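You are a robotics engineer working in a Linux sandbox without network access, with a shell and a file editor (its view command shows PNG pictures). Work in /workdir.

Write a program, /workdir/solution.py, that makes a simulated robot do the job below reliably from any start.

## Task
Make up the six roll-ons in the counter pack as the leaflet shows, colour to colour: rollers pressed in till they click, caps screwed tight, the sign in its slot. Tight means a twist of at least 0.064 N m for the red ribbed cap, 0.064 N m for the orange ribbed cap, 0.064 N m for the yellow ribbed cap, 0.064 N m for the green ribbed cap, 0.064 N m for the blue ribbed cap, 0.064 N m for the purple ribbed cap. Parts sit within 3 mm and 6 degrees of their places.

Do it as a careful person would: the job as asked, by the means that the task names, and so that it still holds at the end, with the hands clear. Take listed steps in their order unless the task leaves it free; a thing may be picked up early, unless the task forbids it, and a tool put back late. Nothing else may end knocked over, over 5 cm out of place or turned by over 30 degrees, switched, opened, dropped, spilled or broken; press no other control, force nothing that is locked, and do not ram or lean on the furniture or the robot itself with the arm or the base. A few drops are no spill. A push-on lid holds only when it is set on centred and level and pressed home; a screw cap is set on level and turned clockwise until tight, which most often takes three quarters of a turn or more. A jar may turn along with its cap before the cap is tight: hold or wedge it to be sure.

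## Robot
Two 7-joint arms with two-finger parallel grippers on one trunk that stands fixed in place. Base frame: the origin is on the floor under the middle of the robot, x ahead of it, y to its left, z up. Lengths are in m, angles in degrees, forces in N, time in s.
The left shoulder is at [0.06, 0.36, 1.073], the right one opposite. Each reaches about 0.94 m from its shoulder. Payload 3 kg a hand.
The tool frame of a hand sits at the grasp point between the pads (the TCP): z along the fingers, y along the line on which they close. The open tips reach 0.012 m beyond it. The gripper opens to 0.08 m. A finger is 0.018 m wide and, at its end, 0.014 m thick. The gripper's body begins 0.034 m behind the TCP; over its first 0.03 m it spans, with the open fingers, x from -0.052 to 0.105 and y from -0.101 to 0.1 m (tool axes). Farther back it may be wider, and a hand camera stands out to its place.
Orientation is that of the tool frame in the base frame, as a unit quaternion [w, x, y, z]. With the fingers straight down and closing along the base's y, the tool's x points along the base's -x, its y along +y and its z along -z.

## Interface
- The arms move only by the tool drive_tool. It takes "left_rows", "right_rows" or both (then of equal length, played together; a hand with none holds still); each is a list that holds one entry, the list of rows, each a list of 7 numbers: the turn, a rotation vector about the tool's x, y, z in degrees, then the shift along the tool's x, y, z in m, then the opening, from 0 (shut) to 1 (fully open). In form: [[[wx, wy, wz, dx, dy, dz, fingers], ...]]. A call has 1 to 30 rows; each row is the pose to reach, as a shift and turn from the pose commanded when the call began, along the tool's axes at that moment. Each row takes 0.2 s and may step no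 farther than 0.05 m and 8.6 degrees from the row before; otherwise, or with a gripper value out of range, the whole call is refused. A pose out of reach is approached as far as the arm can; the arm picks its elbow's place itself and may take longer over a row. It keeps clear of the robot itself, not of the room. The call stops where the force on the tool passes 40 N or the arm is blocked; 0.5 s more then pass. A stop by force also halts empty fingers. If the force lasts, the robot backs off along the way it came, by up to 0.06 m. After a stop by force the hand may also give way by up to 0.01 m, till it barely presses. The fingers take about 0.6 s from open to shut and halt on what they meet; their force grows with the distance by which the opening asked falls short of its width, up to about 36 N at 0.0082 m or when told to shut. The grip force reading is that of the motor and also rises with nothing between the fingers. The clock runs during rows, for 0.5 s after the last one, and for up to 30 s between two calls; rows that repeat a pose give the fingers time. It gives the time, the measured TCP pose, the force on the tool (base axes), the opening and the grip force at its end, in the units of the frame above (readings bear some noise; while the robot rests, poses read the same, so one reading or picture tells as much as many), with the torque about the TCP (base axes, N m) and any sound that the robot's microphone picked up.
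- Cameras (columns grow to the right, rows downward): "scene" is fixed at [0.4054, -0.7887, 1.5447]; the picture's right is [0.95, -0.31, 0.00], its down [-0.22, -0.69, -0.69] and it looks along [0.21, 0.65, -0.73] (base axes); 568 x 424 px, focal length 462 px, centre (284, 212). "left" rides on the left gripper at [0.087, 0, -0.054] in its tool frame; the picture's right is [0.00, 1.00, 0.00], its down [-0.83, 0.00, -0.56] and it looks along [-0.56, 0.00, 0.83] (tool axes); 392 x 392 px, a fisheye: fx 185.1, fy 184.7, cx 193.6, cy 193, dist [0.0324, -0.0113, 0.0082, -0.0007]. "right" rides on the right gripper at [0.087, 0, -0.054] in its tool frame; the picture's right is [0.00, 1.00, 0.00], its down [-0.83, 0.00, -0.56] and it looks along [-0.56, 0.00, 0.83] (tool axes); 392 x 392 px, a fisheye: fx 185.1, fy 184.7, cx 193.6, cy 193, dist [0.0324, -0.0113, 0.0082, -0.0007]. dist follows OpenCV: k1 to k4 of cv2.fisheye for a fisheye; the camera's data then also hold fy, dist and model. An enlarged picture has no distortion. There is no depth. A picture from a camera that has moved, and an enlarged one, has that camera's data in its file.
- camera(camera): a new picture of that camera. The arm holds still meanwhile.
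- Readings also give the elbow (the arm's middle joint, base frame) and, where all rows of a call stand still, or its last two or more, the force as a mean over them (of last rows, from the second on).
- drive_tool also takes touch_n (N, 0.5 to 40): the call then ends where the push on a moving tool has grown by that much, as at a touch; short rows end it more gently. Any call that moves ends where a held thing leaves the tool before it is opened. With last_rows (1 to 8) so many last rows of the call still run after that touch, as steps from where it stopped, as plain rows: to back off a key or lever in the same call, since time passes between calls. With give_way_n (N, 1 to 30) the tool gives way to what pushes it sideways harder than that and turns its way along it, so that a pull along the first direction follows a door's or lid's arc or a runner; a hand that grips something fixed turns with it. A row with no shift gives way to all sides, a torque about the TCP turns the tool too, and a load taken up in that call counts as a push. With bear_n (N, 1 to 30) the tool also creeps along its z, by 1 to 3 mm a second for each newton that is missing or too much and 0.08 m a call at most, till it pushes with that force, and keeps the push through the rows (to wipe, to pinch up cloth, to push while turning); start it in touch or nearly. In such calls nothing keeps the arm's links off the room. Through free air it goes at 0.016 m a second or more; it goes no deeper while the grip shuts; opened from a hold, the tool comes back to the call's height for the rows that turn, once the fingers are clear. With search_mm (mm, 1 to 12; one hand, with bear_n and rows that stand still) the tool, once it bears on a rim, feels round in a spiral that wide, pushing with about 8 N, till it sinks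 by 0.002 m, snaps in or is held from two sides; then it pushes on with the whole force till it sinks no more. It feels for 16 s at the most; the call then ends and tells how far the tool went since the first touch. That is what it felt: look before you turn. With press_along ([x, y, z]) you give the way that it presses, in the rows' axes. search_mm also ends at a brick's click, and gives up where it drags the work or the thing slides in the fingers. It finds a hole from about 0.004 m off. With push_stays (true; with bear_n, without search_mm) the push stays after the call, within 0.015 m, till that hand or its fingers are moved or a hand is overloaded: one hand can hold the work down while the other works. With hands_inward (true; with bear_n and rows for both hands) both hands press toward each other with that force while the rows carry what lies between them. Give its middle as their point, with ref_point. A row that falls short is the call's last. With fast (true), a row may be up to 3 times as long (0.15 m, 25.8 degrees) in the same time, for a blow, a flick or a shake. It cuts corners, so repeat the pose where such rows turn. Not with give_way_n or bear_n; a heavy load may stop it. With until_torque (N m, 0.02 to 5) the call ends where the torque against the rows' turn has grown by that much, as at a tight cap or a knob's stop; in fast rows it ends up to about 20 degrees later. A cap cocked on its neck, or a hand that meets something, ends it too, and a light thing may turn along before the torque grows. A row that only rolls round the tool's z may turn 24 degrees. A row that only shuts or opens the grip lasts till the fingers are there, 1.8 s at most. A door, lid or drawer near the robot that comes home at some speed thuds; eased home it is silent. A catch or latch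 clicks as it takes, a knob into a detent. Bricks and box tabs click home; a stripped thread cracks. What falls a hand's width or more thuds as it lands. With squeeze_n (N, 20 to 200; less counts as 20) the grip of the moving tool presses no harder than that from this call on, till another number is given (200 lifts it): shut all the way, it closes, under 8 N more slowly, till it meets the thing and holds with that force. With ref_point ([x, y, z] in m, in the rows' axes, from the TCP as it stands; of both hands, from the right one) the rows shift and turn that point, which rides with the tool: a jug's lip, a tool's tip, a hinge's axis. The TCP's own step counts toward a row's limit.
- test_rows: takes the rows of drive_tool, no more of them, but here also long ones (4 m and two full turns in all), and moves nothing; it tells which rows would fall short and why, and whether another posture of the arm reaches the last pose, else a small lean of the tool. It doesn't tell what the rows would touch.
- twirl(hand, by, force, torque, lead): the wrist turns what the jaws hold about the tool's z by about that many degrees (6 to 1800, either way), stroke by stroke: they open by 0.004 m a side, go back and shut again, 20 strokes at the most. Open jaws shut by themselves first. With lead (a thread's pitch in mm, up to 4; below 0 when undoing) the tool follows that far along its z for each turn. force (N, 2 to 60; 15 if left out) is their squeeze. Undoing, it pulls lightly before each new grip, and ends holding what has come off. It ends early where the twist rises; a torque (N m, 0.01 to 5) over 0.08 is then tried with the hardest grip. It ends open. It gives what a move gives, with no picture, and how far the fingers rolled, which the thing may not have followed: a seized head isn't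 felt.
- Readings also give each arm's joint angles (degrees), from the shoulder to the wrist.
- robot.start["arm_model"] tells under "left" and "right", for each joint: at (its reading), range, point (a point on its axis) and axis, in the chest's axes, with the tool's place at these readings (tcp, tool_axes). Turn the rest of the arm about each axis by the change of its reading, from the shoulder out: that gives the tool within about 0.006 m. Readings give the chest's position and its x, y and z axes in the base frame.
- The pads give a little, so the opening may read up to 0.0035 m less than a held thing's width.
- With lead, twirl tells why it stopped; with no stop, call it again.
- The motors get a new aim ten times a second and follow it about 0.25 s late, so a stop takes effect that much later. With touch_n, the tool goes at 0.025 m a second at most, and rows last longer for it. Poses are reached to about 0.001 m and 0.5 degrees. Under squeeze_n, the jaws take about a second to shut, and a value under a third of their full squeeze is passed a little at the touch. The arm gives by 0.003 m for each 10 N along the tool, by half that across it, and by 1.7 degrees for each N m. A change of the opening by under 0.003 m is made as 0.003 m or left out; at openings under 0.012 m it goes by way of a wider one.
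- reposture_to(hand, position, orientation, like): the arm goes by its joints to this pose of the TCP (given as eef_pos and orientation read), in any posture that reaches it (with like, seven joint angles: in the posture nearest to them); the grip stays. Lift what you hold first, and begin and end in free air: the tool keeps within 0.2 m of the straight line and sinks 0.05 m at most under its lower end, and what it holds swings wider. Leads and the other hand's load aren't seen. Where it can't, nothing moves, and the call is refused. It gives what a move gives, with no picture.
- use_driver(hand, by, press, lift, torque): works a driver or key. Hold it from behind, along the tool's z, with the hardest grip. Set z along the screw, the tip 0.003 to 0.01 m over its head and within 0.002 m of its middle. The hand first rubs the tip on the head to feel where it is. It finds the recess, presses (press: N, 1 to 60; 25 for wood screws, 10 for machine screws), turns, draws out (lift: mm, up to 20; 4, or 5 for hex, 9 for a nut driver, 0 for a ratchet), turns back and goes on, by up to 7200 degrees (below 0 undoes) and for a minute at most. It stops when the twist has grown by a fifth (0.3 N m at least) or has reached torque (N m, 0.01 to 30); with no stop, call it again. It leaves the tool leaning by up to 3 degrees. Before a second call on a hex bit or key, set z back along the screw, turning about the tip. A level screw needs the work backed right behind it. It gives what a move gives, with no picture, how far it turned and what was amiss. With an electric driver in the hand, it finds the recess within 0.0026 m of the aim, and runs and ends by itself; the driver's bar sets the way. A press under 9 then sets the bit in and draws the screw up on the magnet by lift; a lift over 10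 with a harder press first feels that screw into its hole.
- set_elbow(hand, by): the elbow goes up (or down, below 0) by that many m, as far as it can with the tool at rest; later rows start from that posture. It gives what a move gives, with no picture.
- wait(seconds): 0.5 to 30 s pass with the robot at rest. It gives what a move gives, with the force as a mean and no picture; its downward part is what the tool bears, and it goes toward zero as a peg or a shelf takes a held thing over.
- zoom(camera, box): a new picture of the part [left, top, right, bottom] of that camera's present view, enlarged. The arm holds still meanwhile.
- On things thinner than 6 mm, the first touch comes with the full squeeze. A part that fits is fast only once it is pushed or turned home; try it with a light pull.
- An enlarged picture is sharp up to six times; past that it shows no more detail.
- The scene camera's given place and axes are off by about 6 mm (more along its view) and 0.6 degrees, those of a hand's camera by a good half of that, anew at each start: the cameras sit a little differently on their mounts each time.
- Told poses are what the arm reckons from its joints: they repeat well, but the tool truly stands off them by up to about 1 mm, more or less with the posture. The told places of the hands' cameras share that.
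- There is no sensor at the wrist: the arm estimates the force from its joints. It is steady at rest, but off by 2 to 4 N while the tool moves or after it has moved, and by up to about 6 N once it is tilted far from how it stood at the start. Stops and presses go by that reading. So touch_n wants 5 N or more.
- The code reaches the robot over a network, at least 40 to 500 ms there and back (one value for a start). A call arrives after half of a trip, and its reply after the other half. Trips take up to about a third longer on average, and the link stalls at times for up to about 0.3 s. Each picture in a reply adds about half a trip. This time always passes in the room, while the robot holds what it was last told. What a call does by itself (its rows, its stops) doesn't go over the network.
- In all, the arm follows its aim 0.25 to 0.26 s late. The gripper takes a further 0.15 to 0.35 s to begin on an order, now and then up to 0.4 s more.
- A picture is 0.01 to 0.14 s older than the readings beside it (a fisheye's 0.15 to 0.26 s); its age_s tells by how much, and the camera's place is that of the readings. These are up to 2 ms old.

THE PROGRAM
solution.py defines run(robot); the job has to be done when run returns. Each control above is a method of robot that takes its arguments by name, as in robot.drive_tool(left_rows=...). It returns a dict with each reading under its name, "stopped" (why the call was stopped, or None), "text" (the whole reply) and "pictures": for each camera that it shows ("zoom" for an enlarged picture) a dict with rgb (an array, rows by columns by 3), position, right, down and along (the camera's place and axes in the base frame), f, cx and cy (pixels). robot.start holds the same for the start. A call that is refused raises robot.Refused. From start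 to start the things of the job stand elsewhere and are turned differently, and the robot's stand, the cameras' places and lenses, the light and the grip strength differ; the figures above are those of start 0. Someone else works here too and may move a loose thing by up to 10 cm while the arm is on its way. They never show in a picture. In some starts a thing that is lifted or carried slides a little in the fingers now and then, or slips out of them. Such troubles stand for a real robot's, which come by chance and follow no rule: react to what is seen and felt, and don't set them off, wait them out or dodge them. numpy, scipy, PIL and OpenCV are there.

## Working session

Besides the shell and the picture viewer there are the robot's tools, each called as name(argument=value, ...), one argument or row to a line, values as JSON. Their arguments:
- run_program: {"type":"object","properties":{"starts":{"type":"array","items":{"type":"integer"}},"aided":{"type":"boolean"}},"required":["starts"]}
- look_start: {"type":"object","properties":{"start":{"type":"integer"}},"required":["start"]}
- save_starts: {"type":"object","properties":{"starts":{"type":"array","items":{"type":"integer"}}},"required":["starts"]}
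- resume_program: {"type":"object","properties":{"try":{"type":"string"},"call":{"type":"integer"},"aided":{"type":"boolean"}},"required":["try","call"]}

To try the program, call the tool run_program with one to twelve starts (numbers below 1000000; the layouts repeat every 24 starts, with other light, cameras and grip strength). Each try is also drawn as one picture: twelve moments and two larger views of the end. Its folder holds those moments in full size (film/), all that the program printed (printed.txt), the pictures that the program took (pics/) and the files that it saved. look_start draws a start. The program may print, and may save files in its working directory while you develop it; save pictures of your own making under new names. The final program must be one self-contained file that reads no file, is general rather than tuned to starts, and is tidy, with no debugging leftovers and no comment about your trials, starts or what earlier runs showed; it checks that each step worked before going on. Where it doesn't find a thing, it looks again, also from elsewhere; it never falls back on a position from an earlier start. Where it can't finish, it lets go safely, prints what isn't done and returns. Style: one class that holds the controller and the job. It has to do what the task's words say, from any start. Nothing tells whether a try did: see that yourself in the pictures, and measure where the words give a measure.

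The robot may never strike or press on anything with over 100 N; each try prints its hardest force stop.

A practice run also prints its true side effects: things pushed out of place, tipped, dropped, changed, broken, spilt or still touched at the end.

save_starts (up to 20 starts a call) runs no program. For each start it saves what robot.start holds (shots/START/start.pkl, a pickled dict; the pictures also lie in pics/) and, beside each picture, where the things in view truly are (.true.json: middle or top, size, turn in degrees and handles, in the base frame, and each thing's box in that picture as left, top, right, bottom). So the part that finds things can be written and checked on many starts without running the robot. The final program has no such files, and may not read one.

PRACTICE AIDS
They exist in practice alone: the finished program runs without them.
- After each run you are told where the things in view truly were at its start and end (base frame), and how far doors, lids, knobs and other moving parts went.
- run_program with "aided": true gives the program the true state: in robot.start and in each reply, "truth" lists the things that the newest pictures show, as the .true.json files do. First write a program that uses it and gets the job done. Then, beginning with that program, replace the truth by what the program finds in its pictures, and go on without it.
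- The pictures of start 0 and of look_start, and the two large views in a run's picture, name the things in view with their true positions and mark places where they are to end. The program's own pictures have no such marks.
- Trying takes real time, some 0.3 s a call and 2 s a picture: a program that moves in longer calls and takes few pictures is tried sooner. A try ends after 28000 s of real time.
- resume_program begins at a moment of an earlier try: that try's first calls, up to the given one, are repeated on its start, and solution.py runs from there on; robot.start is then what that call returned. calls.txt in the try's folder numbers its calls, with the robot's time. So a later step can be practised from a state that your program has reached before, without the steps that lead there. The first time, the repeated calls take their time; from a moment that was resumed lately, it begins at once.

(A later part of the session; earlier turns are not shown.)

```bash
cd /workdir && python3 dev/lint.py; wc -l src/*.py solution.py
```

```text
long 71 122 SIGN_PLAY = np.array([[1, 0, 0, 0, 0, 0], [0, 1, 0, 0, 0, 0]
long 531 121 tones = cv2.GaussianBlur(np.log(shot.rgb.astype(np.float32) 
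long 829 121 aims = [(way, merit - discredit(point, axes, room.failures),
unused top ['run']
outline unused  shadows {'reach'}
match unused  shadows {'best'}
find_near unused  shadows {'attitude'}
unused methods ['__init__']
unused fields []
no doc ['__init__', 'put_sign_back', 'slide_tray', 'return_trays', 'take_sign', 'run', 'dullness', 'enters']
1928 lines
   352 src/1_head.py
   286 src/2_find.py
   520 src/3_plan.py
   769 src/4_job.py
  1927 solution.py
  3854 total
```

```bash
cd /workdir && cat src/1_head.py && cat dev/build.py && cat dev/ed.py && cat dev/lint.py
```

```text
"""Makes up six roll-ons in a counter pack: bottles, roller plugs, screw caps, sign."""
from functools import partial
from itertools import islice, permutations, product
from types import SimpleNamespace as Record

import cv2
import numpy as np
from scipy.ndimage import map_coordinates, percentile_filter
from scipy.optimize import least_squares, minimize
from scipy.spatial import KDTree
from scipy.spatial.transform import Rotation

MM = 0.001
UP = np.array([0.0, 0.0, 1.0])
SIDE = {"left": 1, "right": -1}
OTHER = {"left": "right", "right": "left"}
TABLE = 0.74

# Picture labels. The six colours come first, in the order of the pack's holes.
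COLOURS = ("red", "orange", "yellow", "green", "blue", "purple")
HUE_LIMITS = (8, 36, 80, 180, 245, 315)
WHITE, BLACK, GREY, CLOTH, UNSEEN = range(6, 11)
CREAM = np.array([1.0, 0.96, 0.86])

# The pack, in its own frame: the origin is the middle of its top.
PACK_TOP = 0.77
PACK_HALF = np.array([95, 62, 15]) * MM
HOLES = np.array([[x, y, 0] for y in (14, -36) for x in (-62, 0, 62)]) * MM
RING_RADIUS = 18.3 * MM
SLOT, SLOT_DEPTH = np.array([0, 49, 0]) * MM, 0.02
SIGN_HALF = np.array([75, 1.5, 57.5]) * MM
SIGN_DOTS = np.array([[19.6 * (i - 2.5), 0, -4.2] for i in range(6)]) * MM

# Trays and what is fixed on them (x of the middle, half sizes, height of the top), in the tray's frame.
TRAY_HALF, TRAY_FLOOR, TRAY_RIM = np.array([140, 130]) * MM, 0.746, 0.750
FITTINGS = {"left": [(0.014, 0.017, 0.095, 0.766), (-0.051, 0.017, 0.095, 0.766), (0.095, 0.012, 0.085, 0.762)],
            "right": [(-0.018, 0.012, 0.085, 0.758), (-0.070, 0.012, 0.085, 0.758)]}
LEAFLET_HALF, LEAFLET_SLOPE = 0.215, 55

# Round parts: (height, radius) in mm from the middle, upward as they are assembled.
PROFILES = {
    "bottle": [(-32, 9.6), (18.5, 9.9), (21.5, 7.1), (32, 7.0)],
    "plug": [(-10.4, 4.3), (-9.6, 5), (-2.1, 5), (-2, 7.2), (6.5, 7.2), (8.5, 5.2), (10.2, 2.5)],
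    "cap": [(-14, 10.5), (13.2, 10.5), (14, 9.8)],
}

SEAT = {"bottle": 0.778, "plug": 0.8125, "cap": 0.814}  # Height of the middle in the finished pack.
GRIP_ABOVE = {"bottle": (0.014, 0.019), "plug": (0.0105,), "cap": (0.015,)}  # TCP from the middle, upright.
GRIP_BELOW = {"bottle": 0.012, "plug": 0.012, "cap": 0.008}  # The same crosswise, to hand over.
PROUD = {"bottle": 0, "plug": 0.0015, "cap": 0.006}  # Height above the seat at which a part first rests.
ENTRY = {"bottle": 0.024, "plug": 0.007, "cap": 0.018}  # Its way down to there from the mouth that it enters.
TOP = {"bottle": 0.81, "plug": 0.823, "cap": 0.8285}
ABOVE_PARTS = 0.8555  # Height of the TCP at which the fingertips are clear of a loose cap.
TWIST_GRIP, SIGN_SLANT, ROCKING = 0.008, 12, 7
LONGEST_WIPE = 0.07  # The fingertips slip a little on the pack while they draw it along.
OPENINGS = {"bottle": {"direct": (17, 22), "hand over": (17, 22), "fetch": (11, 70)},  # What a good grip reads, in mm.
            "plug": {"direct": (11.5, 15), "hand over": (7, 10), "fetch": (6, 25)},
            "cap": {"direct": (18, 22), "hand over": (18, 22), "fetch": (16, 37)}}

# The arms.
SHOULDER = np.array([0.06, 0.36, 1.073])
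ARM_LENGTH, WRIST_BEHIND, WRIST_ASIDE, WRIST_RADIUS, WRIST_RANGE = 0.719, 0.207, 0.088, 0.075, 148
EASY_REACH, UPRIGHT_REACH = 0.77, 0.793  # From the shoulder, with the fingers straight down.
FULL_OPENING, PRESS_WIDTH, FINGERTIP, STROKE = 0.08, 0.072, 0.012, 270
HAND_SWEEP = 0.12  # The room that a hand needs around a cap to turn it.
GIVE = 0.52 * MM  # How far the commanded pose lies beyond the true one for each newton of a press.

# Plan views of the table: corner, cell size and number of cells.
PLAN_CORNER, CELL, PLAN_SIZE = np.array([0.44, -0.74]), 2 * MM, (330, 760)
LEVER = 0.1  # Fits count an angle as the arc it makes at this radius.
SIGN_PLAY = np.array([[1, 0, 0, 0, 0, 0], [0, 1, 0, 0, 0, 0], [0, 0, 0, 0, 0, 1], [0, -SIGN_HALF[2] / LEVER, 0, 1, 0, 0]])

CAMERA_PLACE, CAMERA_TILT = np.array([0.0866, 0, -0.0537]), 34.2
CAMERA_AXES = Rotation.from_euler("zy", [90, -CAMERA_TILT], degrees=True).as_matrix()

# Places for the left hand; the right one's are mirrored.
PARK, PARK_JOINTS = np.array([0.45, 0.45, 1.08]), [-13, -20, 0, 140, 0, 55, -58]
SURVEY_EYES = np.array([[0.55, 0.33, 1.15], [0.70, 0.12, 1.15], [0.90, 0.30, 1.15], [0.79, 0.55, 1.15]])
SURVEY_AIM = np.array([0.74, 0.33, 0.75])
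SURVEY_TILES = np.array([[x, y, 0.75] for y in (0.10, 0.33, 0.56) for x in (0.61, 0.84)])


def altered(record, **changes):
    return Record(**{**vars(record), **changes})


def unit(v):
    return v / np.linalg.norm(v, axis=-1, keepdims=True)


def turn(axis, degrees):
    """Matrix of a turn about the axis 'x', 'y' or 'z'."""
    return Rotation.from_euler(axis, degrees, degrees=True).as_matrix()


def tool_axes(yaw, pitch=0, roll=0):
    """Fingers down, camera looking along the yaw; a positive pitch lowers the camera."""
    return turn("z", yaw) @ np.diag([-1.0, 1, -1]) @ turn("y", -pitch) @ turn("x", roll)


def frame_about(axis):
    """Right-handed axes whose third is the given one."""
    first = unit(np.cross(np.eye(3)[np.argmin(abs(axis))], axis))
    return np.column_stack([first, np.cross(axis, first), axis])


def circle(count):
    angle = np.arange(count) * 2 * np.pi / count
    return np.column_stack([np.cos(angle), np.sin(angle), np.zeros(count)])


def lattice(*ranges):
    return np.stack(np.meshgrid(*ranges, indexing="ij"), -1).reshape(-1, len(ranges))


def signed_distance(mask):
    """Distance in pixels from the mask's edge, negative inside."""
    mask = mask.astype(np.uint8)
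    outside, inside = (cv2.distanceTransform(m, cv2.DIST_L2, 5) for m in (1 - mask, mask))
    return np.clip(np.where(mask, 0.5 - inside, outside - 0.5), -1e3, 1e3)


def make_shape(profile, step=0.1):
    """A body of revolution: its distance table, points on its skin and points within."""
    height, radius = np.array(profile, float).T
    along, across = np.mgrid[-45:45:step, 0:25:step]
    solid = (along >= height[0]) & (along <= height[-1]) & (across <= np.interp(along, height, radius))
    rings = np.union1d(height, np.linspace(height[0], height[-1], 12))
    on_skin = [circle(24) * np.interp(h, height, radius) + h * UP for h in rings]
    within = [circle(5) * (np.interp(h, height, radius) - 2) + h * UP
              for h in np.linspace(height[0] + 2, height[-1] - 3, 6)]
    return Record(table=signed_distance(solid) * step * MM, step=step * MM, half=-height[0] * MM,
                  radius=radius.max() * MM, skin=np.vstack(on_skin) * MM, core=np.vstack(within) * MM)


SHAPES = {kind: make_shape(profile) for kind, profile in PROFILES.items()}


def part_distance(part, points):
    """Signed distance of points from a round part."""
    shape, offset = SHAPES[part.kind], points - part.centre
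    along = offset @ part.axis
    across = np.sqrt(np.maximum((offset ** 2).sum(-1) - along ** 2, 0))
    row, column = np.clip(along, -0.044, 0.044), np.minimum(across, 0.024)
    near = shape.table[np.rint((row + 0.045) / shape.step).astype(int), np.rint(column / shape.step).astype(int)]
    return near + np.hypot(along - row, across - column)


def skin(part):
    return SHAPES[part.kind].skin @ frame_about(part.axis).T + part.centre


def core(part):
    return SHAPES[part.kind].core @ frame_about(part.axis).T + part.centre


def outline(part, eye):
    """Points of a round part that lie on its silhouette as seen from the eye."""
    points = skin(part)
    reach = np.array([1, 2, 3.5, 5, 8, 12, 17, 24, 33]) * MM
    rays = points[:, None] + np.r_[-reach, reach][:, None] * unit(points - eye)[:, None]
    return points[part_distance(part, rays).min(1) > -0.15 * MM]


def project(shot, points):
    """Pixel (column, row) and depth of points."""
    seen = (points - shot.eye) @ shot.axes
    depth = np.maximum(seen[..., 2], 0.005)
    return shot.centre + shot.f * seen[..., :2] / depth[..., None], depth


def on_level(shot, pixels, height):
    """Where the rays through these pixels meet a level plane."""
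    rays = np.c_[(pixels - shot.centre) / shot.f, np.ones(len(pixels))] @ shot.axes.T
    return shot.eye + rays * (height - shot.eye[2]) / np.minimum(rays[:, 2:], -1e-3)


def lookup(shot, image, points, outside):
    """The image's value at each point."""
    pixel = np.floor(project(shot, points)[0]).astype(int)
    within = ((pixel >= 2) & (pixel < len(image) - 2)).all(-1)
    pixel[~within] = 0
    values = image[pixel[..., 1], pixel[..., 0]]
    values[~within] = outside
    return values


def classify(rgb, white, scale):
    """Label of each pixel, given the camera's white and the picture's pixels per metre."""
    smooth = cv2.GaussianBlur(rgb.astype(np.float32), (0, 0), 0.8) / white.astype(np.float32)
    hue, saturation, value = cv2.split(cv2.cvtColor(smooth, cv2.COLOR_RGB2HSV))
    red, green, blue = cv2.split(smooth)
    cloth = 2 * green - red - blue > 0.17 * value
    vivid = (saturation > 0.4) & (saturation * value > 0.1)
    ground = cv2.resize(np.where(cloth, 0.62 * value, value), (20, 20), interpolation=cv2.INTER_AREA)
    ground = percentile_filter(ground, 45, size=int(np.clip(0.09 * scale * 20 / len(rgb), 5, 19)))
    bright = value / (cv2.resize(cv2.GaussianBlur(ground, (0, 0), 1), value.shape) + 0.01)
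    window = np.ones((2 * int(min(5 * MM * scale, 25)) + 1,) * 2)
    peak = cv2.dilate(np.where(cloth | vivid, 0, bright), window)
    glaring = cv2.dilate(cv2.blur(rgb.max(2), (3, 3)), window) > 235
    pale = (peak > np.where(glaring, 1.25, 1.6)) & (bright > np.maximum(0.58 * peak, 0.7 + 0.3 * peak))
    labels = np.select([vivid, cloth, pale, bright < 0.72],
                       [np.digitize(hue, HUE_LIMITS) % 6, CLOTH, WHITE, BLACK], GREY)
    return labels.astype(np.uint8)


def disc(radius):
    return cv2.getStructuringElement(cv2.MORPH_ELLIPSE, (2 * int(radius) + 1,) * 2)


def filled(mask):
    contours = cv2.findContours(mask.astype(np.uint8), cv2.RETR_EXTERNAL, cv2.CHAIN_APPROX_SIMPLE)[0]
    return cv2.drawContours(np.zeros(mask.shape, np.uint8), [c for c in contours if cv2.contourArea(c) > 20], -1, 1, -1)


def patches(shot, label):
    """The patches that bear a label, each out to where its colour is half way to that of its background."""
    span = np.clip(1.5 * MM * shot.scale, 3, 8)
    own = (shot.labels == label).astype(np.uint8)
    whole = filled(cv2.morphologyEx(own, cv2.MORPH_CLOSE, disc(1 if label == WHITE else span)))
    near, rgb = cv2.dilate(whole, disc(span)), shot.rgb.astype(np.float32)

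    def mean_colour(mask):
        total = cv2.GaussianBlur(np.dstack([rgb * mask[..., None], mask]), (0, 0), span)
        return total[..., :3] / (total[..., 3:] + 1e-6)

    outside = mean_colour(1 - near)
    contrast = mean_colour(own) - outside
    share = ((rgb - outside) * contrast).sum(-1) / ((contrast ** 2).sum(-1) + 1)
    fringe = (near > 0) & (share > (0.33 if label == WHITE else 0.5)) & (shot.labels != UNSEEN)
    return filled(cv2.morphologyEx(fringe | cv2.erode(whole, disc(1)), cv2.MORPH_OPEN, disc(1)))


def edge_gap(shot, label, points):
    """How far (m) points seem to lie outside the patches that bear a label."""
    if label not in shot.gaps:
        shot.gaps[label] = cv2.GaussianBlur(signed_distance(patches(shot, label)), (0, 0), 0.8)
    pixel, depth = project(shot, points)
    return map_coordinates(shot.gaps[label], pixel.T[::-1] - 0.5, order=1, mode="nearest") * depth / shot.f


def settle(residuals, start, tolerance):
    """Robust least squares; the parameters are scaled like metres."""
    return least_squares(residuals, start, loss="cauchy", f_scale=tolerance, x_scale=MM,
                         xtol=1e-4, ftol=1e-4, max_nfev=12).x


def hand_boxes(width):
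    """The hand as boxes in its tool frame: (middles, half sizes, axes); the fingers come first."""
    y = width / MM / 2
    rows = [(0, side * (y + a), z, *half, 0) for a, z, half in
            ((7, 2.5, (9, 7, 9.5)), (14.5, -11, (9.5, 5.5, 4)), (18, -24.5, (10.5, 7.5, 9.5))) for side in (1, -1)]
    rows += [(0, 0, -42, 20.5, 102, 8, 0), (0, 0, -60, 24.5, 102, 10, 0), (0, 0, -89, 32, 102, 19, 0),
             (-40.5, 0, -62.5, 11.5, 16, 17.5, 0), (92.5, 0, -64.5, 12.5, 13, 12.5, -34),
             (58, 0, -82, 30, 5, 5, -20), (0, 0, -160, 48, 95, 52, 0)]
    rows = np.array(rows, float)
    return rows[:, :3] * MM, rows[:, 3:6] * MM, turn("y", rows[:, 6])


def hand_corners(width):
    middles, halves, axes = hand_boxes(width)
    return middles[:, None] + (lattice(*[(-1, 1)] * 3) * halves[:, None]) @ axes.transpose(0, 2, 1)


def develop(shot, mount, white):
    """Gives a picture its corrected camera and its labels, with the hand blanked out."""
    shot.eye, shot.axes = remounted(shot, mount).eye, remounted(shot, mount).axes
    shot.labels, shot.gaps = classify(shot.rgb, white, shot.scale), {}
    blank = np.zeros_like(shot.labels)
    for corners in hand_corners(shot.width)[:7]:
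        pixels = project(shot, corners @ shot.tool.axes.T + shot.tool.place)[0]
        cv2.fillConvexPoly(blank, cv2.convexHull(np.rint(pixels).astype(np.int32)), 1)
    span = 2 * int(0.008 * shot.f) + 1
    shot.labels[cv2.dilate(blank, np.ones((span, span))) > 0] = UNSEEN


def remounted(shot, mount):
    """The shot's camera, moved from its told place by a shift and a small turn."""
    return altered(shot, eye=shot.told_eye + shot.told_axes @ mount[:3],
                   axes=shot.told_axes @ Rotation.from_rotvec(mount[3:] / LEVER).as_matrix())


def plan_view(shots, height):
    """For each cell of a level plane, the share of the pictures that show each label there."""
    counts = np.zeros((PLAN_SIZE[0] * PLAN_SIZE[1], UNSEEN + 1), np.float32)
    for shot in shots:
        lens = np.array([[shot.f, 0, shot.centre[0] - 0.5], [0, shot.f, shot.centre[1] - 0.5], [0, 0, 1]])
        plane = np.column_stack([(0, CELL, 0), (CELL, 0, 0), np.r_[PLAN_CORNER, height] - shot.eye])
        labels = cv2.warpPerspective(shot.labels, lens @ shot.axes.T @ plane, PLAN_SIZE[::-1], borderValue=UNSEEN,
                                     flags=cv2.INTER_NEAREST | cv2.WARP_INVERSE_MAP).ravel()
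        seen = np.flatnonzero(labels != UNSEEN)
        counts[seen, labels[seen]] += 1
    return (counts / np.maximum(counts.sum(1, keepdims=True), 2)).reshape(*PLAN_SIZE, -1)


def match(plan, points, layers, xs, ys, yaws):
    """The pose (x, y, yaw) at which points meet the highest values in their layers of a plan."""
    for _ in range(3):
        middles, best = lattice(xs, ys), (-np.inf,)
        for yaw in yaws:
            cells = np.rint((middles[:, None] + (points @ turn("z", yaw).T)[:, :2] - PLAN_CORNER) / CELL).astype(int)
            cells = np.clip(cells, 0, np.array(PLAN_SIZE) - 1)
            scores = plan[cells[..., 0], cells[..., 1], layers].mean(1)
            best = max(best, (scores.max(), *middles[scores.argmax()], yaw))
        xs, ys, yaws = (middle + (old[1] - old[0]) * np.arange(-1, 1.1, 1 / 3)
                        for middle, old in zip(best[1:], (xs, ys, yaws)))
    return best[0], np.array(best[1:])


def level_pose(x, y, yaw, height):
    return Record(place=np.array([x, y, height]), axes=turn("z", yaw), yaw=yaw)


def placed(pose, points):
    return points @ pose.axes.T + pose.place


def local(pose, points):
    return (points - pose.place) @ pose.axes


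def ring_rims(pack):
    return placed(pack, HOLES[:, None] + RING_RADIUS * circle(24))


def fit_pack(pack, shots, parts, mount=None):
    """Fits the pack's pose to its rings, and the camera's mount too if one is given.

    Returns the pose, the mount and, for each picture, the share of the rims that fit.
    """
    def gaps(x):
        pose = level_pose(x[0], x[1], np.degrees(x[2] / LEVER), PACK_TOP + (0 if mount is None else x[3]))
        views = shots if mount is None else [remounted(shot, x[4:]) for shot in shots]
        return pose, views, np.array([[edge_gap(view, colour, rim) for colour, rim in enumerate(ring_rims(pose))]
                                      for view in views]).reshape(len(shots), -1)

    x = np.r_[pack.place[:2], np.radians(pack.yaw) * LEVER, [] if mount is None else np.r_[0, mount]]
    for tolerance in (4, 1, 0.3):
        pose, views, _ = gaps(x)
        rims = ring_rims(pose).reshape(-1, 3)
        seen = np.array([in_view(view, rims) & unhidden(view.eye, rims, parts) for view in views])
        x = settle(lambda x: (gaps(x)[2] * seen).ravel(), x, tolerance * MM)
    pose, _, misfit = gaps(x)
    return pose, x[4:], ((abs(misfit) < 0.8 * MM) & seen).sum(1) / np.maximum(seen.sum(1), 30)


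def find_pack(shots):
    rings = (HOLES[:, None] + 0.015 * circle(8)).reshape(-1, 3)
    plan = cv2.GaussianBlur(plan_view(shots, PACK_TOP)[..., :6].copy(), (0, 0), 1.5)
    score, pose = match(plan, rings, np.repeat(range(6), 8), np.arange(0.52, 0.95, 0.008),
                        np.arange(-0.35, 0.5, 0.008), np.arange(-180, 180, 8))
    return level_pose(*pose, PACK_TOP) if score > 0.15 else None
"""build.py final | dbg [main.py] [RUNDIRPREFIX call]"""
import sys,glob,pickle,base64
src=''.join(open(f).read() for f in sorted(glob.glob('/workdir/src/*.py')))
if sys.argv[1]!='final':
    main=open(sys.argv[2]).read() if len(sys.argv)>2 and sys.argv[2]!='-' else 'def main(job): job.run()\n'
    st,n='',0
    if len(sys.argv)>3:
        f=open(glob.glob(f'/workdir/runs/{sys.argv[3]}')[0]+'/states.pkl','rb'); n=int(sys.argv[4]); S={}
        while True:
            try: k,v=pickle.load(f); S.setdefault(k,v)
            except EOFError: break
        st=base64.b64encode(pickle.dumps(S[n])).decode()
    src+=f'\nSTATE={st!r}\nN0={n}\nVERB=False\nPAD=0\n'+open('/workdir/dev/dbg.py').read()+main
open('/workdir/solution.py','w').write(src); compile(src,'s','exec')
H,F,P,J=[f'/workdir/src/{n}.py' for n in ('1_head','2_find','3_plan','4_job')]; D='/workdir/dev/dbg.py'
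def sub(path, old, new):
    s=open(path).read(); assert s.count(old)==1, (s.count(old), path, old[:70])
    open(path,'w').write(s.replace(old,new))
def cut(path,a,b,new):
    s=open(path).read(); assert s.count(a)==1,(s.count(a),a); i=s.index(a); j=s.index(b,i+1) if b else len(s); open(path,'w').write(s[:i]+new+s[j:])
import ast,re,collections
s=open('/workdir/solution.py').read(); t=ast.parse(s)
for i,l in enumerate(s.split('\n'),1):
    if len(l)>120 or l!=l.rstrip(): print('long',i,len(l),l.strip()[:60])
loads=collections.Counter(n.id for n in ast.walk(t) if isinstance(n,ast.Name) and isinstance(n.ctx,ast.Load))
attrs=collections.Counter(n.attr for n in ast.walk(t) if isinstance(n,ast.Attribute) and isinstance(n.ctx,ast.Load))
top=set()
for n in t.body:
    if isinstance(n,(ast.FunctionDef,ast.ClassDef)): top.add(n.name)
    elif isinstance(n,ast.Assign): top|={x.id for a in n.targets for x in ast.walk(a) if isinstance(x,ast.Name)}
    elif isinstance(n,(ast.Import,ast.ImportFrom)): top|={a.asname or a.name for a in n.names}
print('unused top',[x for x in top if not loads[x]])
import builtins
for f in ast.walk(t):
    if isinstance(f,ast.FunctionDef):
        st={n.id for n in ast.walk(f) if isinstance(n,ast.Name) and isinstance(n.ctx,ast.Store)}|{a.arg for g in ast.walk(f) if isinstance(g,(ast.FunctionDef,ast.Lambda)) for a in g.args.args+[x for x in (g.args.vararg,g.args.kwarg) if x]}
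        ld={n.id for n in ast.walk(f) if isinstance(n,ast.Name) and isinstance(n.ctx,ast.Load)}
        u=st-ld-{'_','self'}; sh=st&(top|set(dir(builtins)))-{'_'}
        if u or sh: print(f.name,'unused',u or '', 'shadows',sh or '')
print('unused methods',[f.name for c in t.body if isinstance(c,ast.ClassDef) for f in c.body if isinstance(f,ast.FunctionDef) and not attrs[f.name]])
kw={k.arg for n in ast.walk(t) if isinstance(n,ast.Call) and getattr(n.func,'id','') in('Record','altered') for k in n.keywords}|{n.attr for n in ast.walk(t) if isinstance(n,ast.Attribute) and isinstance(n.ctx,ast.Store)}
print('unused fields',[k for k in kw if k and not attrs[k]])
print('no doc',[f.name for f in ast.walk(t) if isinstance(f,ast.FunctionDef) and not ast.get_docstring(f) and f.end_lineno-f.lineno>5])
print(len(s.split('\n')),'lines')
```

```bash
cd /workdir && cat src/2_find.py
```

```text
def border(half_x, half_y, step):
    """Points on the sides of a level rectangle."""
    xs, ys = (np.linspace(-half, half, 2 + int(2 * half / step)) for half in (half_x, half_y))
    return np.vstack([lattice(xs, [-half_y, half_y], [0]), lattice([-half_x, half_x], ys, [0])])


def find_furniture(shots):
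    """The trays, the foot of the leaflet and the table's outline."""
    cloth = plan_view(shots, 0.745)[..., CLOTH]
    plan = cv2.GaussianBlur(np.dstack([cloth < 0.25, cloth > 0.25]).astype(np.float32), (0, 0), 1.5)
    inner, outer = (border(*(TRAY_HALF + margin), 0.02) for margin in (-0.003, 0.003))
    rim, layers = np.vstack([inner, outer]), np.repeat([0, 1], [len(inner), len(outer)])
    trays = {}
    for hand, side in SIDE.items():
        pose = match(plan, rim, layers, np.arange(0.56, 0.85, 0.006), side * np.arange(0.02, 0.6, 0.006),
                     np.arange(-30, 31, 3))[1]
        trays[hand] = level_pose(*pose, 0)
    foot = lattice([0.005], np.linspace(-0.2, 0.2, 21), [0])
    ends = lattice([0.02, 0.04, 0.06], [-1, 1], [0])
    inner = np.vstack([foot, ends * [1, LEAFLET_HALF - 0.01, 0]])
    outer = np.vstack([foot - [0.01, 0, 0], ends * [1, LEAFLET_HALF + 0.01, 0]])
    pose = match(plan, np.vstack([inner, outer]), np.repeat([0, 1], len(inner)), np.arange(0.86, 1.03, 0.006),
                 np.arange(-0.3, 0.5, 0.008), np.arange(-30, 31, 3))[1]
    rows, columns = ((cloth > 0.5).mean(axis) > 0.2 for axis in (1, 0))
    front = PLAN_CORNER[0] + CELL * rows.argmax()
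    sides = PLAN_CORNER[1] + CELL * np.flatnonzero(columns)[[0, -1]]
    return Record(trays=trays, leaflet=level_pose(*pose, TABLE), front=front, sides=sides)


def in_view(shot, points, sign=None):
    """Which points are in the picture, hidden neither by the fingers nor by the sign."""
    seen = lookup(shot, shot.labels, points, UNSEEN) != UNSEEN
    return seen if sign is None else seen & ~behind_sign(shot.eye, points, sign)


def behind_sign(eye, points, sign):
    eye, points = local(sign, eye), local(sign, points)
    crossing = eye + (points - eye) * (eye[1] / (eye[1] - points[..., 1:2] + 1e-9))
    return (eye[1] * points[..., 1] < 0) & (abs(crossing[..., ::2]) < SIGN_HALF[::2] + 2 * MM).all(-1)


def nudged(pose, x):
    """A pose after a shift and a small turn, both along its own axes."""
    return Record(place=pose.place + pose.axes @ x[:3],
                  axes=pose.axes @ Rotation.from_rotvec(x[3:] / LEVER).as_matrix())


def fit_sign(sign, shots, free, tolerances=(4, 1.5, 0.5)):
    """Fits the sign to its dots and its outline; free holds the ways it can move as rows."""
    dots = SIGN_DOTS[:, None] + 7 * MM * circle(10)[:, [0, 2, 1]]
    edge = border(SIGN_HALF[0], SIGN_HALF[2], 0.012)[:, [0, 2, 1]]
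    edge = edge[edge[:, 2] > -0.035]
    for tolerance in tolerances:
        marks = []
        for shot in shots:
            facing = unit(local(sign, shot.eye))[1]
            if abs(facing) > 0.12:
                face = np.array([-np.sign(facing), 1, 1]), np.array([0, np.sign(facing) * SIGN_HALF[1], 0])
                marks += [(shot, colour, dot * face[0] + face[1]) for colour, dot in enumerate(dots)]
                marks.append((shot, BLACK, edge - face[1] * (edge[:, 2:] > 0.055)))
        marks = [(shot, label, points[in_view(shot, placed(sign, points))]) for shot, label, points in marks]
        marks = [mark for mark in marks if len(mark[2])]
        if not marks:
            return sign, 0

        def gaps(x):
            pose = nudged(sign, x @ free)
            return np.concatenate([edge_gap(shot, label, placed(pose, points)) for shot, label, points in marks])

        x = settle(gaps, np.zeros(len(free)), tolerance * MM)
        sign, misfit = nudged(sign, x @ free), abs(gaps(x))
    return sign, np.mean(misfit < MM)


def upright_sign(tray):
    foot = placed(tray, np.array([FITTINGS["left"][2][0], 0, 0.748]))
    return Record(place=foot + SIGN_HALF[2] * UP, axes=turn("z", heading(tray.axes[:, 0]) - 90))


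def slotted_sign(pack):
    return Record(place=placed(pack, SLOT) + (SIGN_HALF[2] - SLOT_DEPTH) * UP, axes=pack.axes)


def find_sign(shots, upright):
    """The sign near an upright pose in its holder or its slot, where it can lean a little either way."""
    sign, quality = fit_sign(upright, shots, SIGN_PLAY)
    return sign if quality > 0.3 else None


def label_of(part):
    return WHITE if part.kind == "plug" else part.colour


def coverage(shots, label, points, sign):
    """Share of the sightings of each set of points that bear the label."""
    hits = total = 0
    for shot in shots:
        seen = in_view(shot, points, sign)
        hits = hits + (seen & (lookup(shot, shot.labels, points, UNSEEN) == label)).sum(-1)
        total = total + seen.sum(-1)
    return hits / np.maximum(total, points.shape[-2] * min(len(shots), 2) * 0.6)


def is_capped(shots, room, hole):
    """Whether a cap shows where it belongs in the pack."""
    points = seated(room.pack, "cap", hole).centre + np.array([5, 8, 11])[:, None, None] * MM * UP + 4 * MM * circle(5)
    return coverage(shots, hole, points.reshape(-1, 3), room.sign) > 0.4


def fit_part(part, shots, sign=None, free=None, tolerances=(3, 1.2, 0.5)):
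    """Fits a round part to its silhouettes and rates the fit from 0 to 1.

    The rows of free are the shifts and turns that it may make; left out, it may make any.
    """
    label, shape = label_of(part), SHAPES[part.kind]
    part, free = altered(part, quality=0), np.eye(6) if free is None else free
    for tolerance in tolerances:
        views = [(shot, outline(part, shot.eye)) for shot in shots]
        views = [(shot, points[in_view(shot, points, sign)] - part.centre) for shot, points in views]
        views = [view for view in views if len(view[1]) > 5]
        if not views:
            return part

        def motion(x):
            return (x @ free)[:3], Rotation.from_rotvec((x @ free)[3:] / shape.half).as_matrix()

        def gaps(x):
            shift, tilt = motion(x)
            found = [edge_gap(shot, label, part.centre + shift + points @ tilt.T) for shot, points in views]
            return np.concatenate(found + [0.02 * x, [(x @ free)[3:] @ part.axis]])

        x = settle(gaps, np.zeros(len(free)), tolerance * MM)
        misfit = gaps(x)[:-len(free) - 1]
        part.centre, part.axis = part.centre + motion(x)[0], motion(x)[1] @ part.axis
    part.quality = np.mean(1 / (1 + (misfit / MM) ** 2)) * coverage(shots, label, core(part), sign) ** 0.5
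    return part


def flipped(part):
    return altered(part, axis=-part.axis)


def at_rest(part, room):
    """The part lying or standing, whichever is nearer, on the table or tray beneath it."""
    upright, shape = abs(part.axis[2]) > 0.8, SHAPES[part.kind]
    axis = unit(part.axis * (UP if upright else 1 - UP))
    height = floor_under(room, part.centre) + (shape.half if upright else shape.radius)
    return altered(part, centre=np.r_[part.centre[:2], height], axis=axis)


def closed_end(cap, shots):
    """Positive if the cap's axis points to its closed end: the open one is darker than its rim."""
    vote, steps = 0, np.linspace(-10, 10, 41)
    for shot in shots:
        way = np.sign((shot.eye - cap.centre) @ cap.axis)
        end = cap.centre + way * SHAPES["cap"].half * cap.axis
        facing = way * unit(shot.eye - end) @ cap.axis
        line = end + steps[:, None] * MM * unit(np.cross(shot.eye - end, cap.axis))
        if facing > 0.3 and np.isin(lookup(shot, shot.labels, line, UNSEEN), (cap.colour, BLACK)).mean() > 0.8:
            light = lookup(shot, shot.rgb.max(2), line, 0)
            rim = min(light[steps < -7].max(), light[steps > 7].max()) + 1.0
            vote += way * facing * np.clip(np.median(light[abs(steps) < 4]) / rim - 0.82, -0.2, 0.2)
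    return vote


def fit_contrast(part, shots, sign):
    """Slides and turns a pale part on its floor till its outline lies on edges, and rates these from 0 to 1."""
    part, slopes = altered(part), 0.6 * MM * np.eye(3)[:, None]
    for blur in (MM, 0.4 * MM):
        views = []
        for shot in shots:
            points = outline(part, shot.eye)
            points = points[in_view(shot, points, sign)]
            rays, outward = unit(points - shot.eye), (part_distance(part, points + slopes)
                                                      - part_distance(part, points - slopes)).T
            outward = unit(outward - (outward * rays).sum(1, keepdims=True) * rays + 1e-12)
            tones = cv2.GaussianBlur(np.log(shot.rgb.astype(np.float32) + 10), (0, 0), max(0.6 * blur * shot.scale, 0.7))
            views += [(shot, tones, points - part.centre + [[[-blur]], [[blur]]] * outward)] * (len(points) > 5)

        def moved(x, points):
            return part.centre + [x[0], x[1], 0] + points @ turn("z", x[2] * 6 / MM).T

        def dullness(x):
            steps = np.vstack([np.zeros((1, 3))] + [np.subtract(*cv2.remap(
                tones, project(shot, moved(x, pairs))[0].astype(np.float32) - 0.5, None, cv2.INTER_LINEAR))
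                for shot, tones, pairs in views])
            light = steps.mean(1)
            tint = np.linalg.norm(steps - light[:, None], axis=1)
            return -np.tanh(np.hypot(np.maximum(light, -light / 2), 4 * tint) / 0.3).mean()

        found = minimize(dullness, np.zeros(3), method="Nelder-Mead",
                         options={"initial_simplex": np.eye(4, 3, -1) * blur, "xatol": 0.05 * MM, "fatol": 1e-3})
        part.axis, part.centre = moved(found.x, part.axis) - moved(found.x, np.zeros(3)), moved(found.x, np.zeros(3))
        part.contrast = -found.fun
    return part


def refine_plug(plug, shots, room):
    """The plug's pose from edges, which its shaded side and its shiny ball also show."""
    starts = [plug] + [at_rest(altered(plug, axis=axis), room) for axis in circle(12)]
    return max((fit_contrast(start, shots, room.sign) for start in starts), key=lambda fit: fit.contrast)


def showing(shots, point):
    return [shot for shot in shots if in_view(shot, point[None])[0]]


def find_near(kind, colour, point, shots, room):
    """The best pose of a loose part near a point, from a wide choice of attitudes."""
    part, shape, shots = Record(kind=kind, colour=colour), SHAPES[kind], showing(shots, point)
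    axes = np.vstack([UP] + [unit(circle(count) + rise * UP) for count, rise in ((6, 1.7), (12, 0.45), (16, 0))])
    cores = np.array([shape.core[::2] @ frame_about(axis).T for axis in axes])
    for step in shape.half / np.array([2, 3, 6]):
        shifts = step * lattice(*[(-1, 0, 1)] * 3)
        points = point + shifts[:, None, None] + cores
        scores = coverage(shots, label_of(part), points, room.sign) + np.zeros(points.shape[:2])
        scores -= 50 * np.maximum(TABLE + MM - points[..., 2].min(-1), 0)
        shift, attitude = np.unravel_index(scores.argmax(), scores.shape)
        point = point + shifts[shift]
    part.centre, part.axis, part.quality = point, axes[attitude], 0
    if scores.max() < 0.45:
        return part
    starts = [part] if kind == "cap" else [part, flipped(part)]
    loose = best([fit_part(start, shots, room.sign) for start in starts])
    others = {"bottle": [-loose.axis], "plug": [-loose.axis, *circle(4)], "cap": [UP, *circle(8)[:4]]}[kind]
    starts = [altered(loose, axis=axis) for axis in [loose.axis, *others] if axis[2] > -0.8]
    resting = best([fit_part(at_rest(start, room), shots, room.sign, np.eye(6)[[0, 1, 5]]) for start in starts])
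    part = resting if resting.quality > (0.65 if kind == "plug" else 0.85) * loose.quality else loose
    part.vote = closed_end(part, shots) if kind == "cap" else 1
    return part if part.vote >= 0 else flipped(part)


def best(fits):
    return max(fits, key=lambda fit: fit.quality)


def on_table(points, room):
    """Which points lie low over the table or a tray, but neither on the pack nor on the leaflet."""
    leaflet, pack, (x, y, z) = local(room.leaflet, points), local(room.pack, points), points.T
    on_cloth = (x > room.front) & (x < 1.05) & (y > room.sides[0] + 0.01) & (y < room.sides[1] - 0.01)
    return ((on_cloth | (floor_under(room, points) > TABLE)) & (z < 0.785)
            & ((leaflet[:, 0] < 0) | (abs(leaflet[:, 1]) > LEAFLET_HALF + 0.005))
            & (abs(pack[:, :2]) > PACK_HALF[:2]).any(1))


def find_parts(kind, colour, shots, room):
    """All that may be loose parts of a kind and colour."""
    label = label_of(Record(kind=kind, colour=colour))
    seeds = []
    for shot in shots:
        _, _, stats, middles = cv2.connectedComponentsWithStats((shot.labels == label).astype(np.uint8))
        area = stats[1:, cv2.CC_STAT_AREA] / (shot.scale * MM) ** 2
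        middles = middles[1:][(area > 50) & (area < (700 if kind == "plug" else 3000))] + 0.5
        seeds += [on_level(shot, middles, height) for height in (0.749, 0.757, 0.766, 0.778)]
    seeds = np.vstack(seeds)
    seeds = seeds[on_table(seeds, room)]
    scores = coverage(shots, label, seeds[:, None] + circle(5) * SHAPES[kind].radius / 2, room.sign)
    parts = []
    for _ in range(16 if kind == "plug" else 5):
        if not len(seeds) or scores.max() < 0.45:
            break
        seed = seeds[scores.argmax()]
        part = find_near(kind, colour, seed, shots, room)
        scores[np.linalg.norm(seeds - seed, axis=1) < 0.012] = 0
        if part.quality > 0.3 and on_table(part.centre[None], room)[0]:
            scores[part_distance(part, seeds) < 3 * MM] = 0
            parts.append(part)
    return parts


def find_loose(shots, room, wanted):
    """The likeliest loose parts, as many of each (kind, colour) as are wanted, no two in one place."""
    wanted, found = list(wanted), []
    candidates = [part for name in set(wanted) for part in find_parts(*name, shots, room)]

    def doubt(part):
        failures = sum(np.linalg.norm(pose.place - part.centre) < 0.025 for pose in room.failures)
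        return 0.2 * failures - part.quality - 0.2 * (part.kind == "bottle")

    for part in sorted(candidates, key=doubt):
        if (part.kind, part.colour) in wanted and all(part_distance(other, part.centre) > 3 * MM for other in found):
            wanted.remove((part.kind, part.colour))
            found.append(part)
    return found
```

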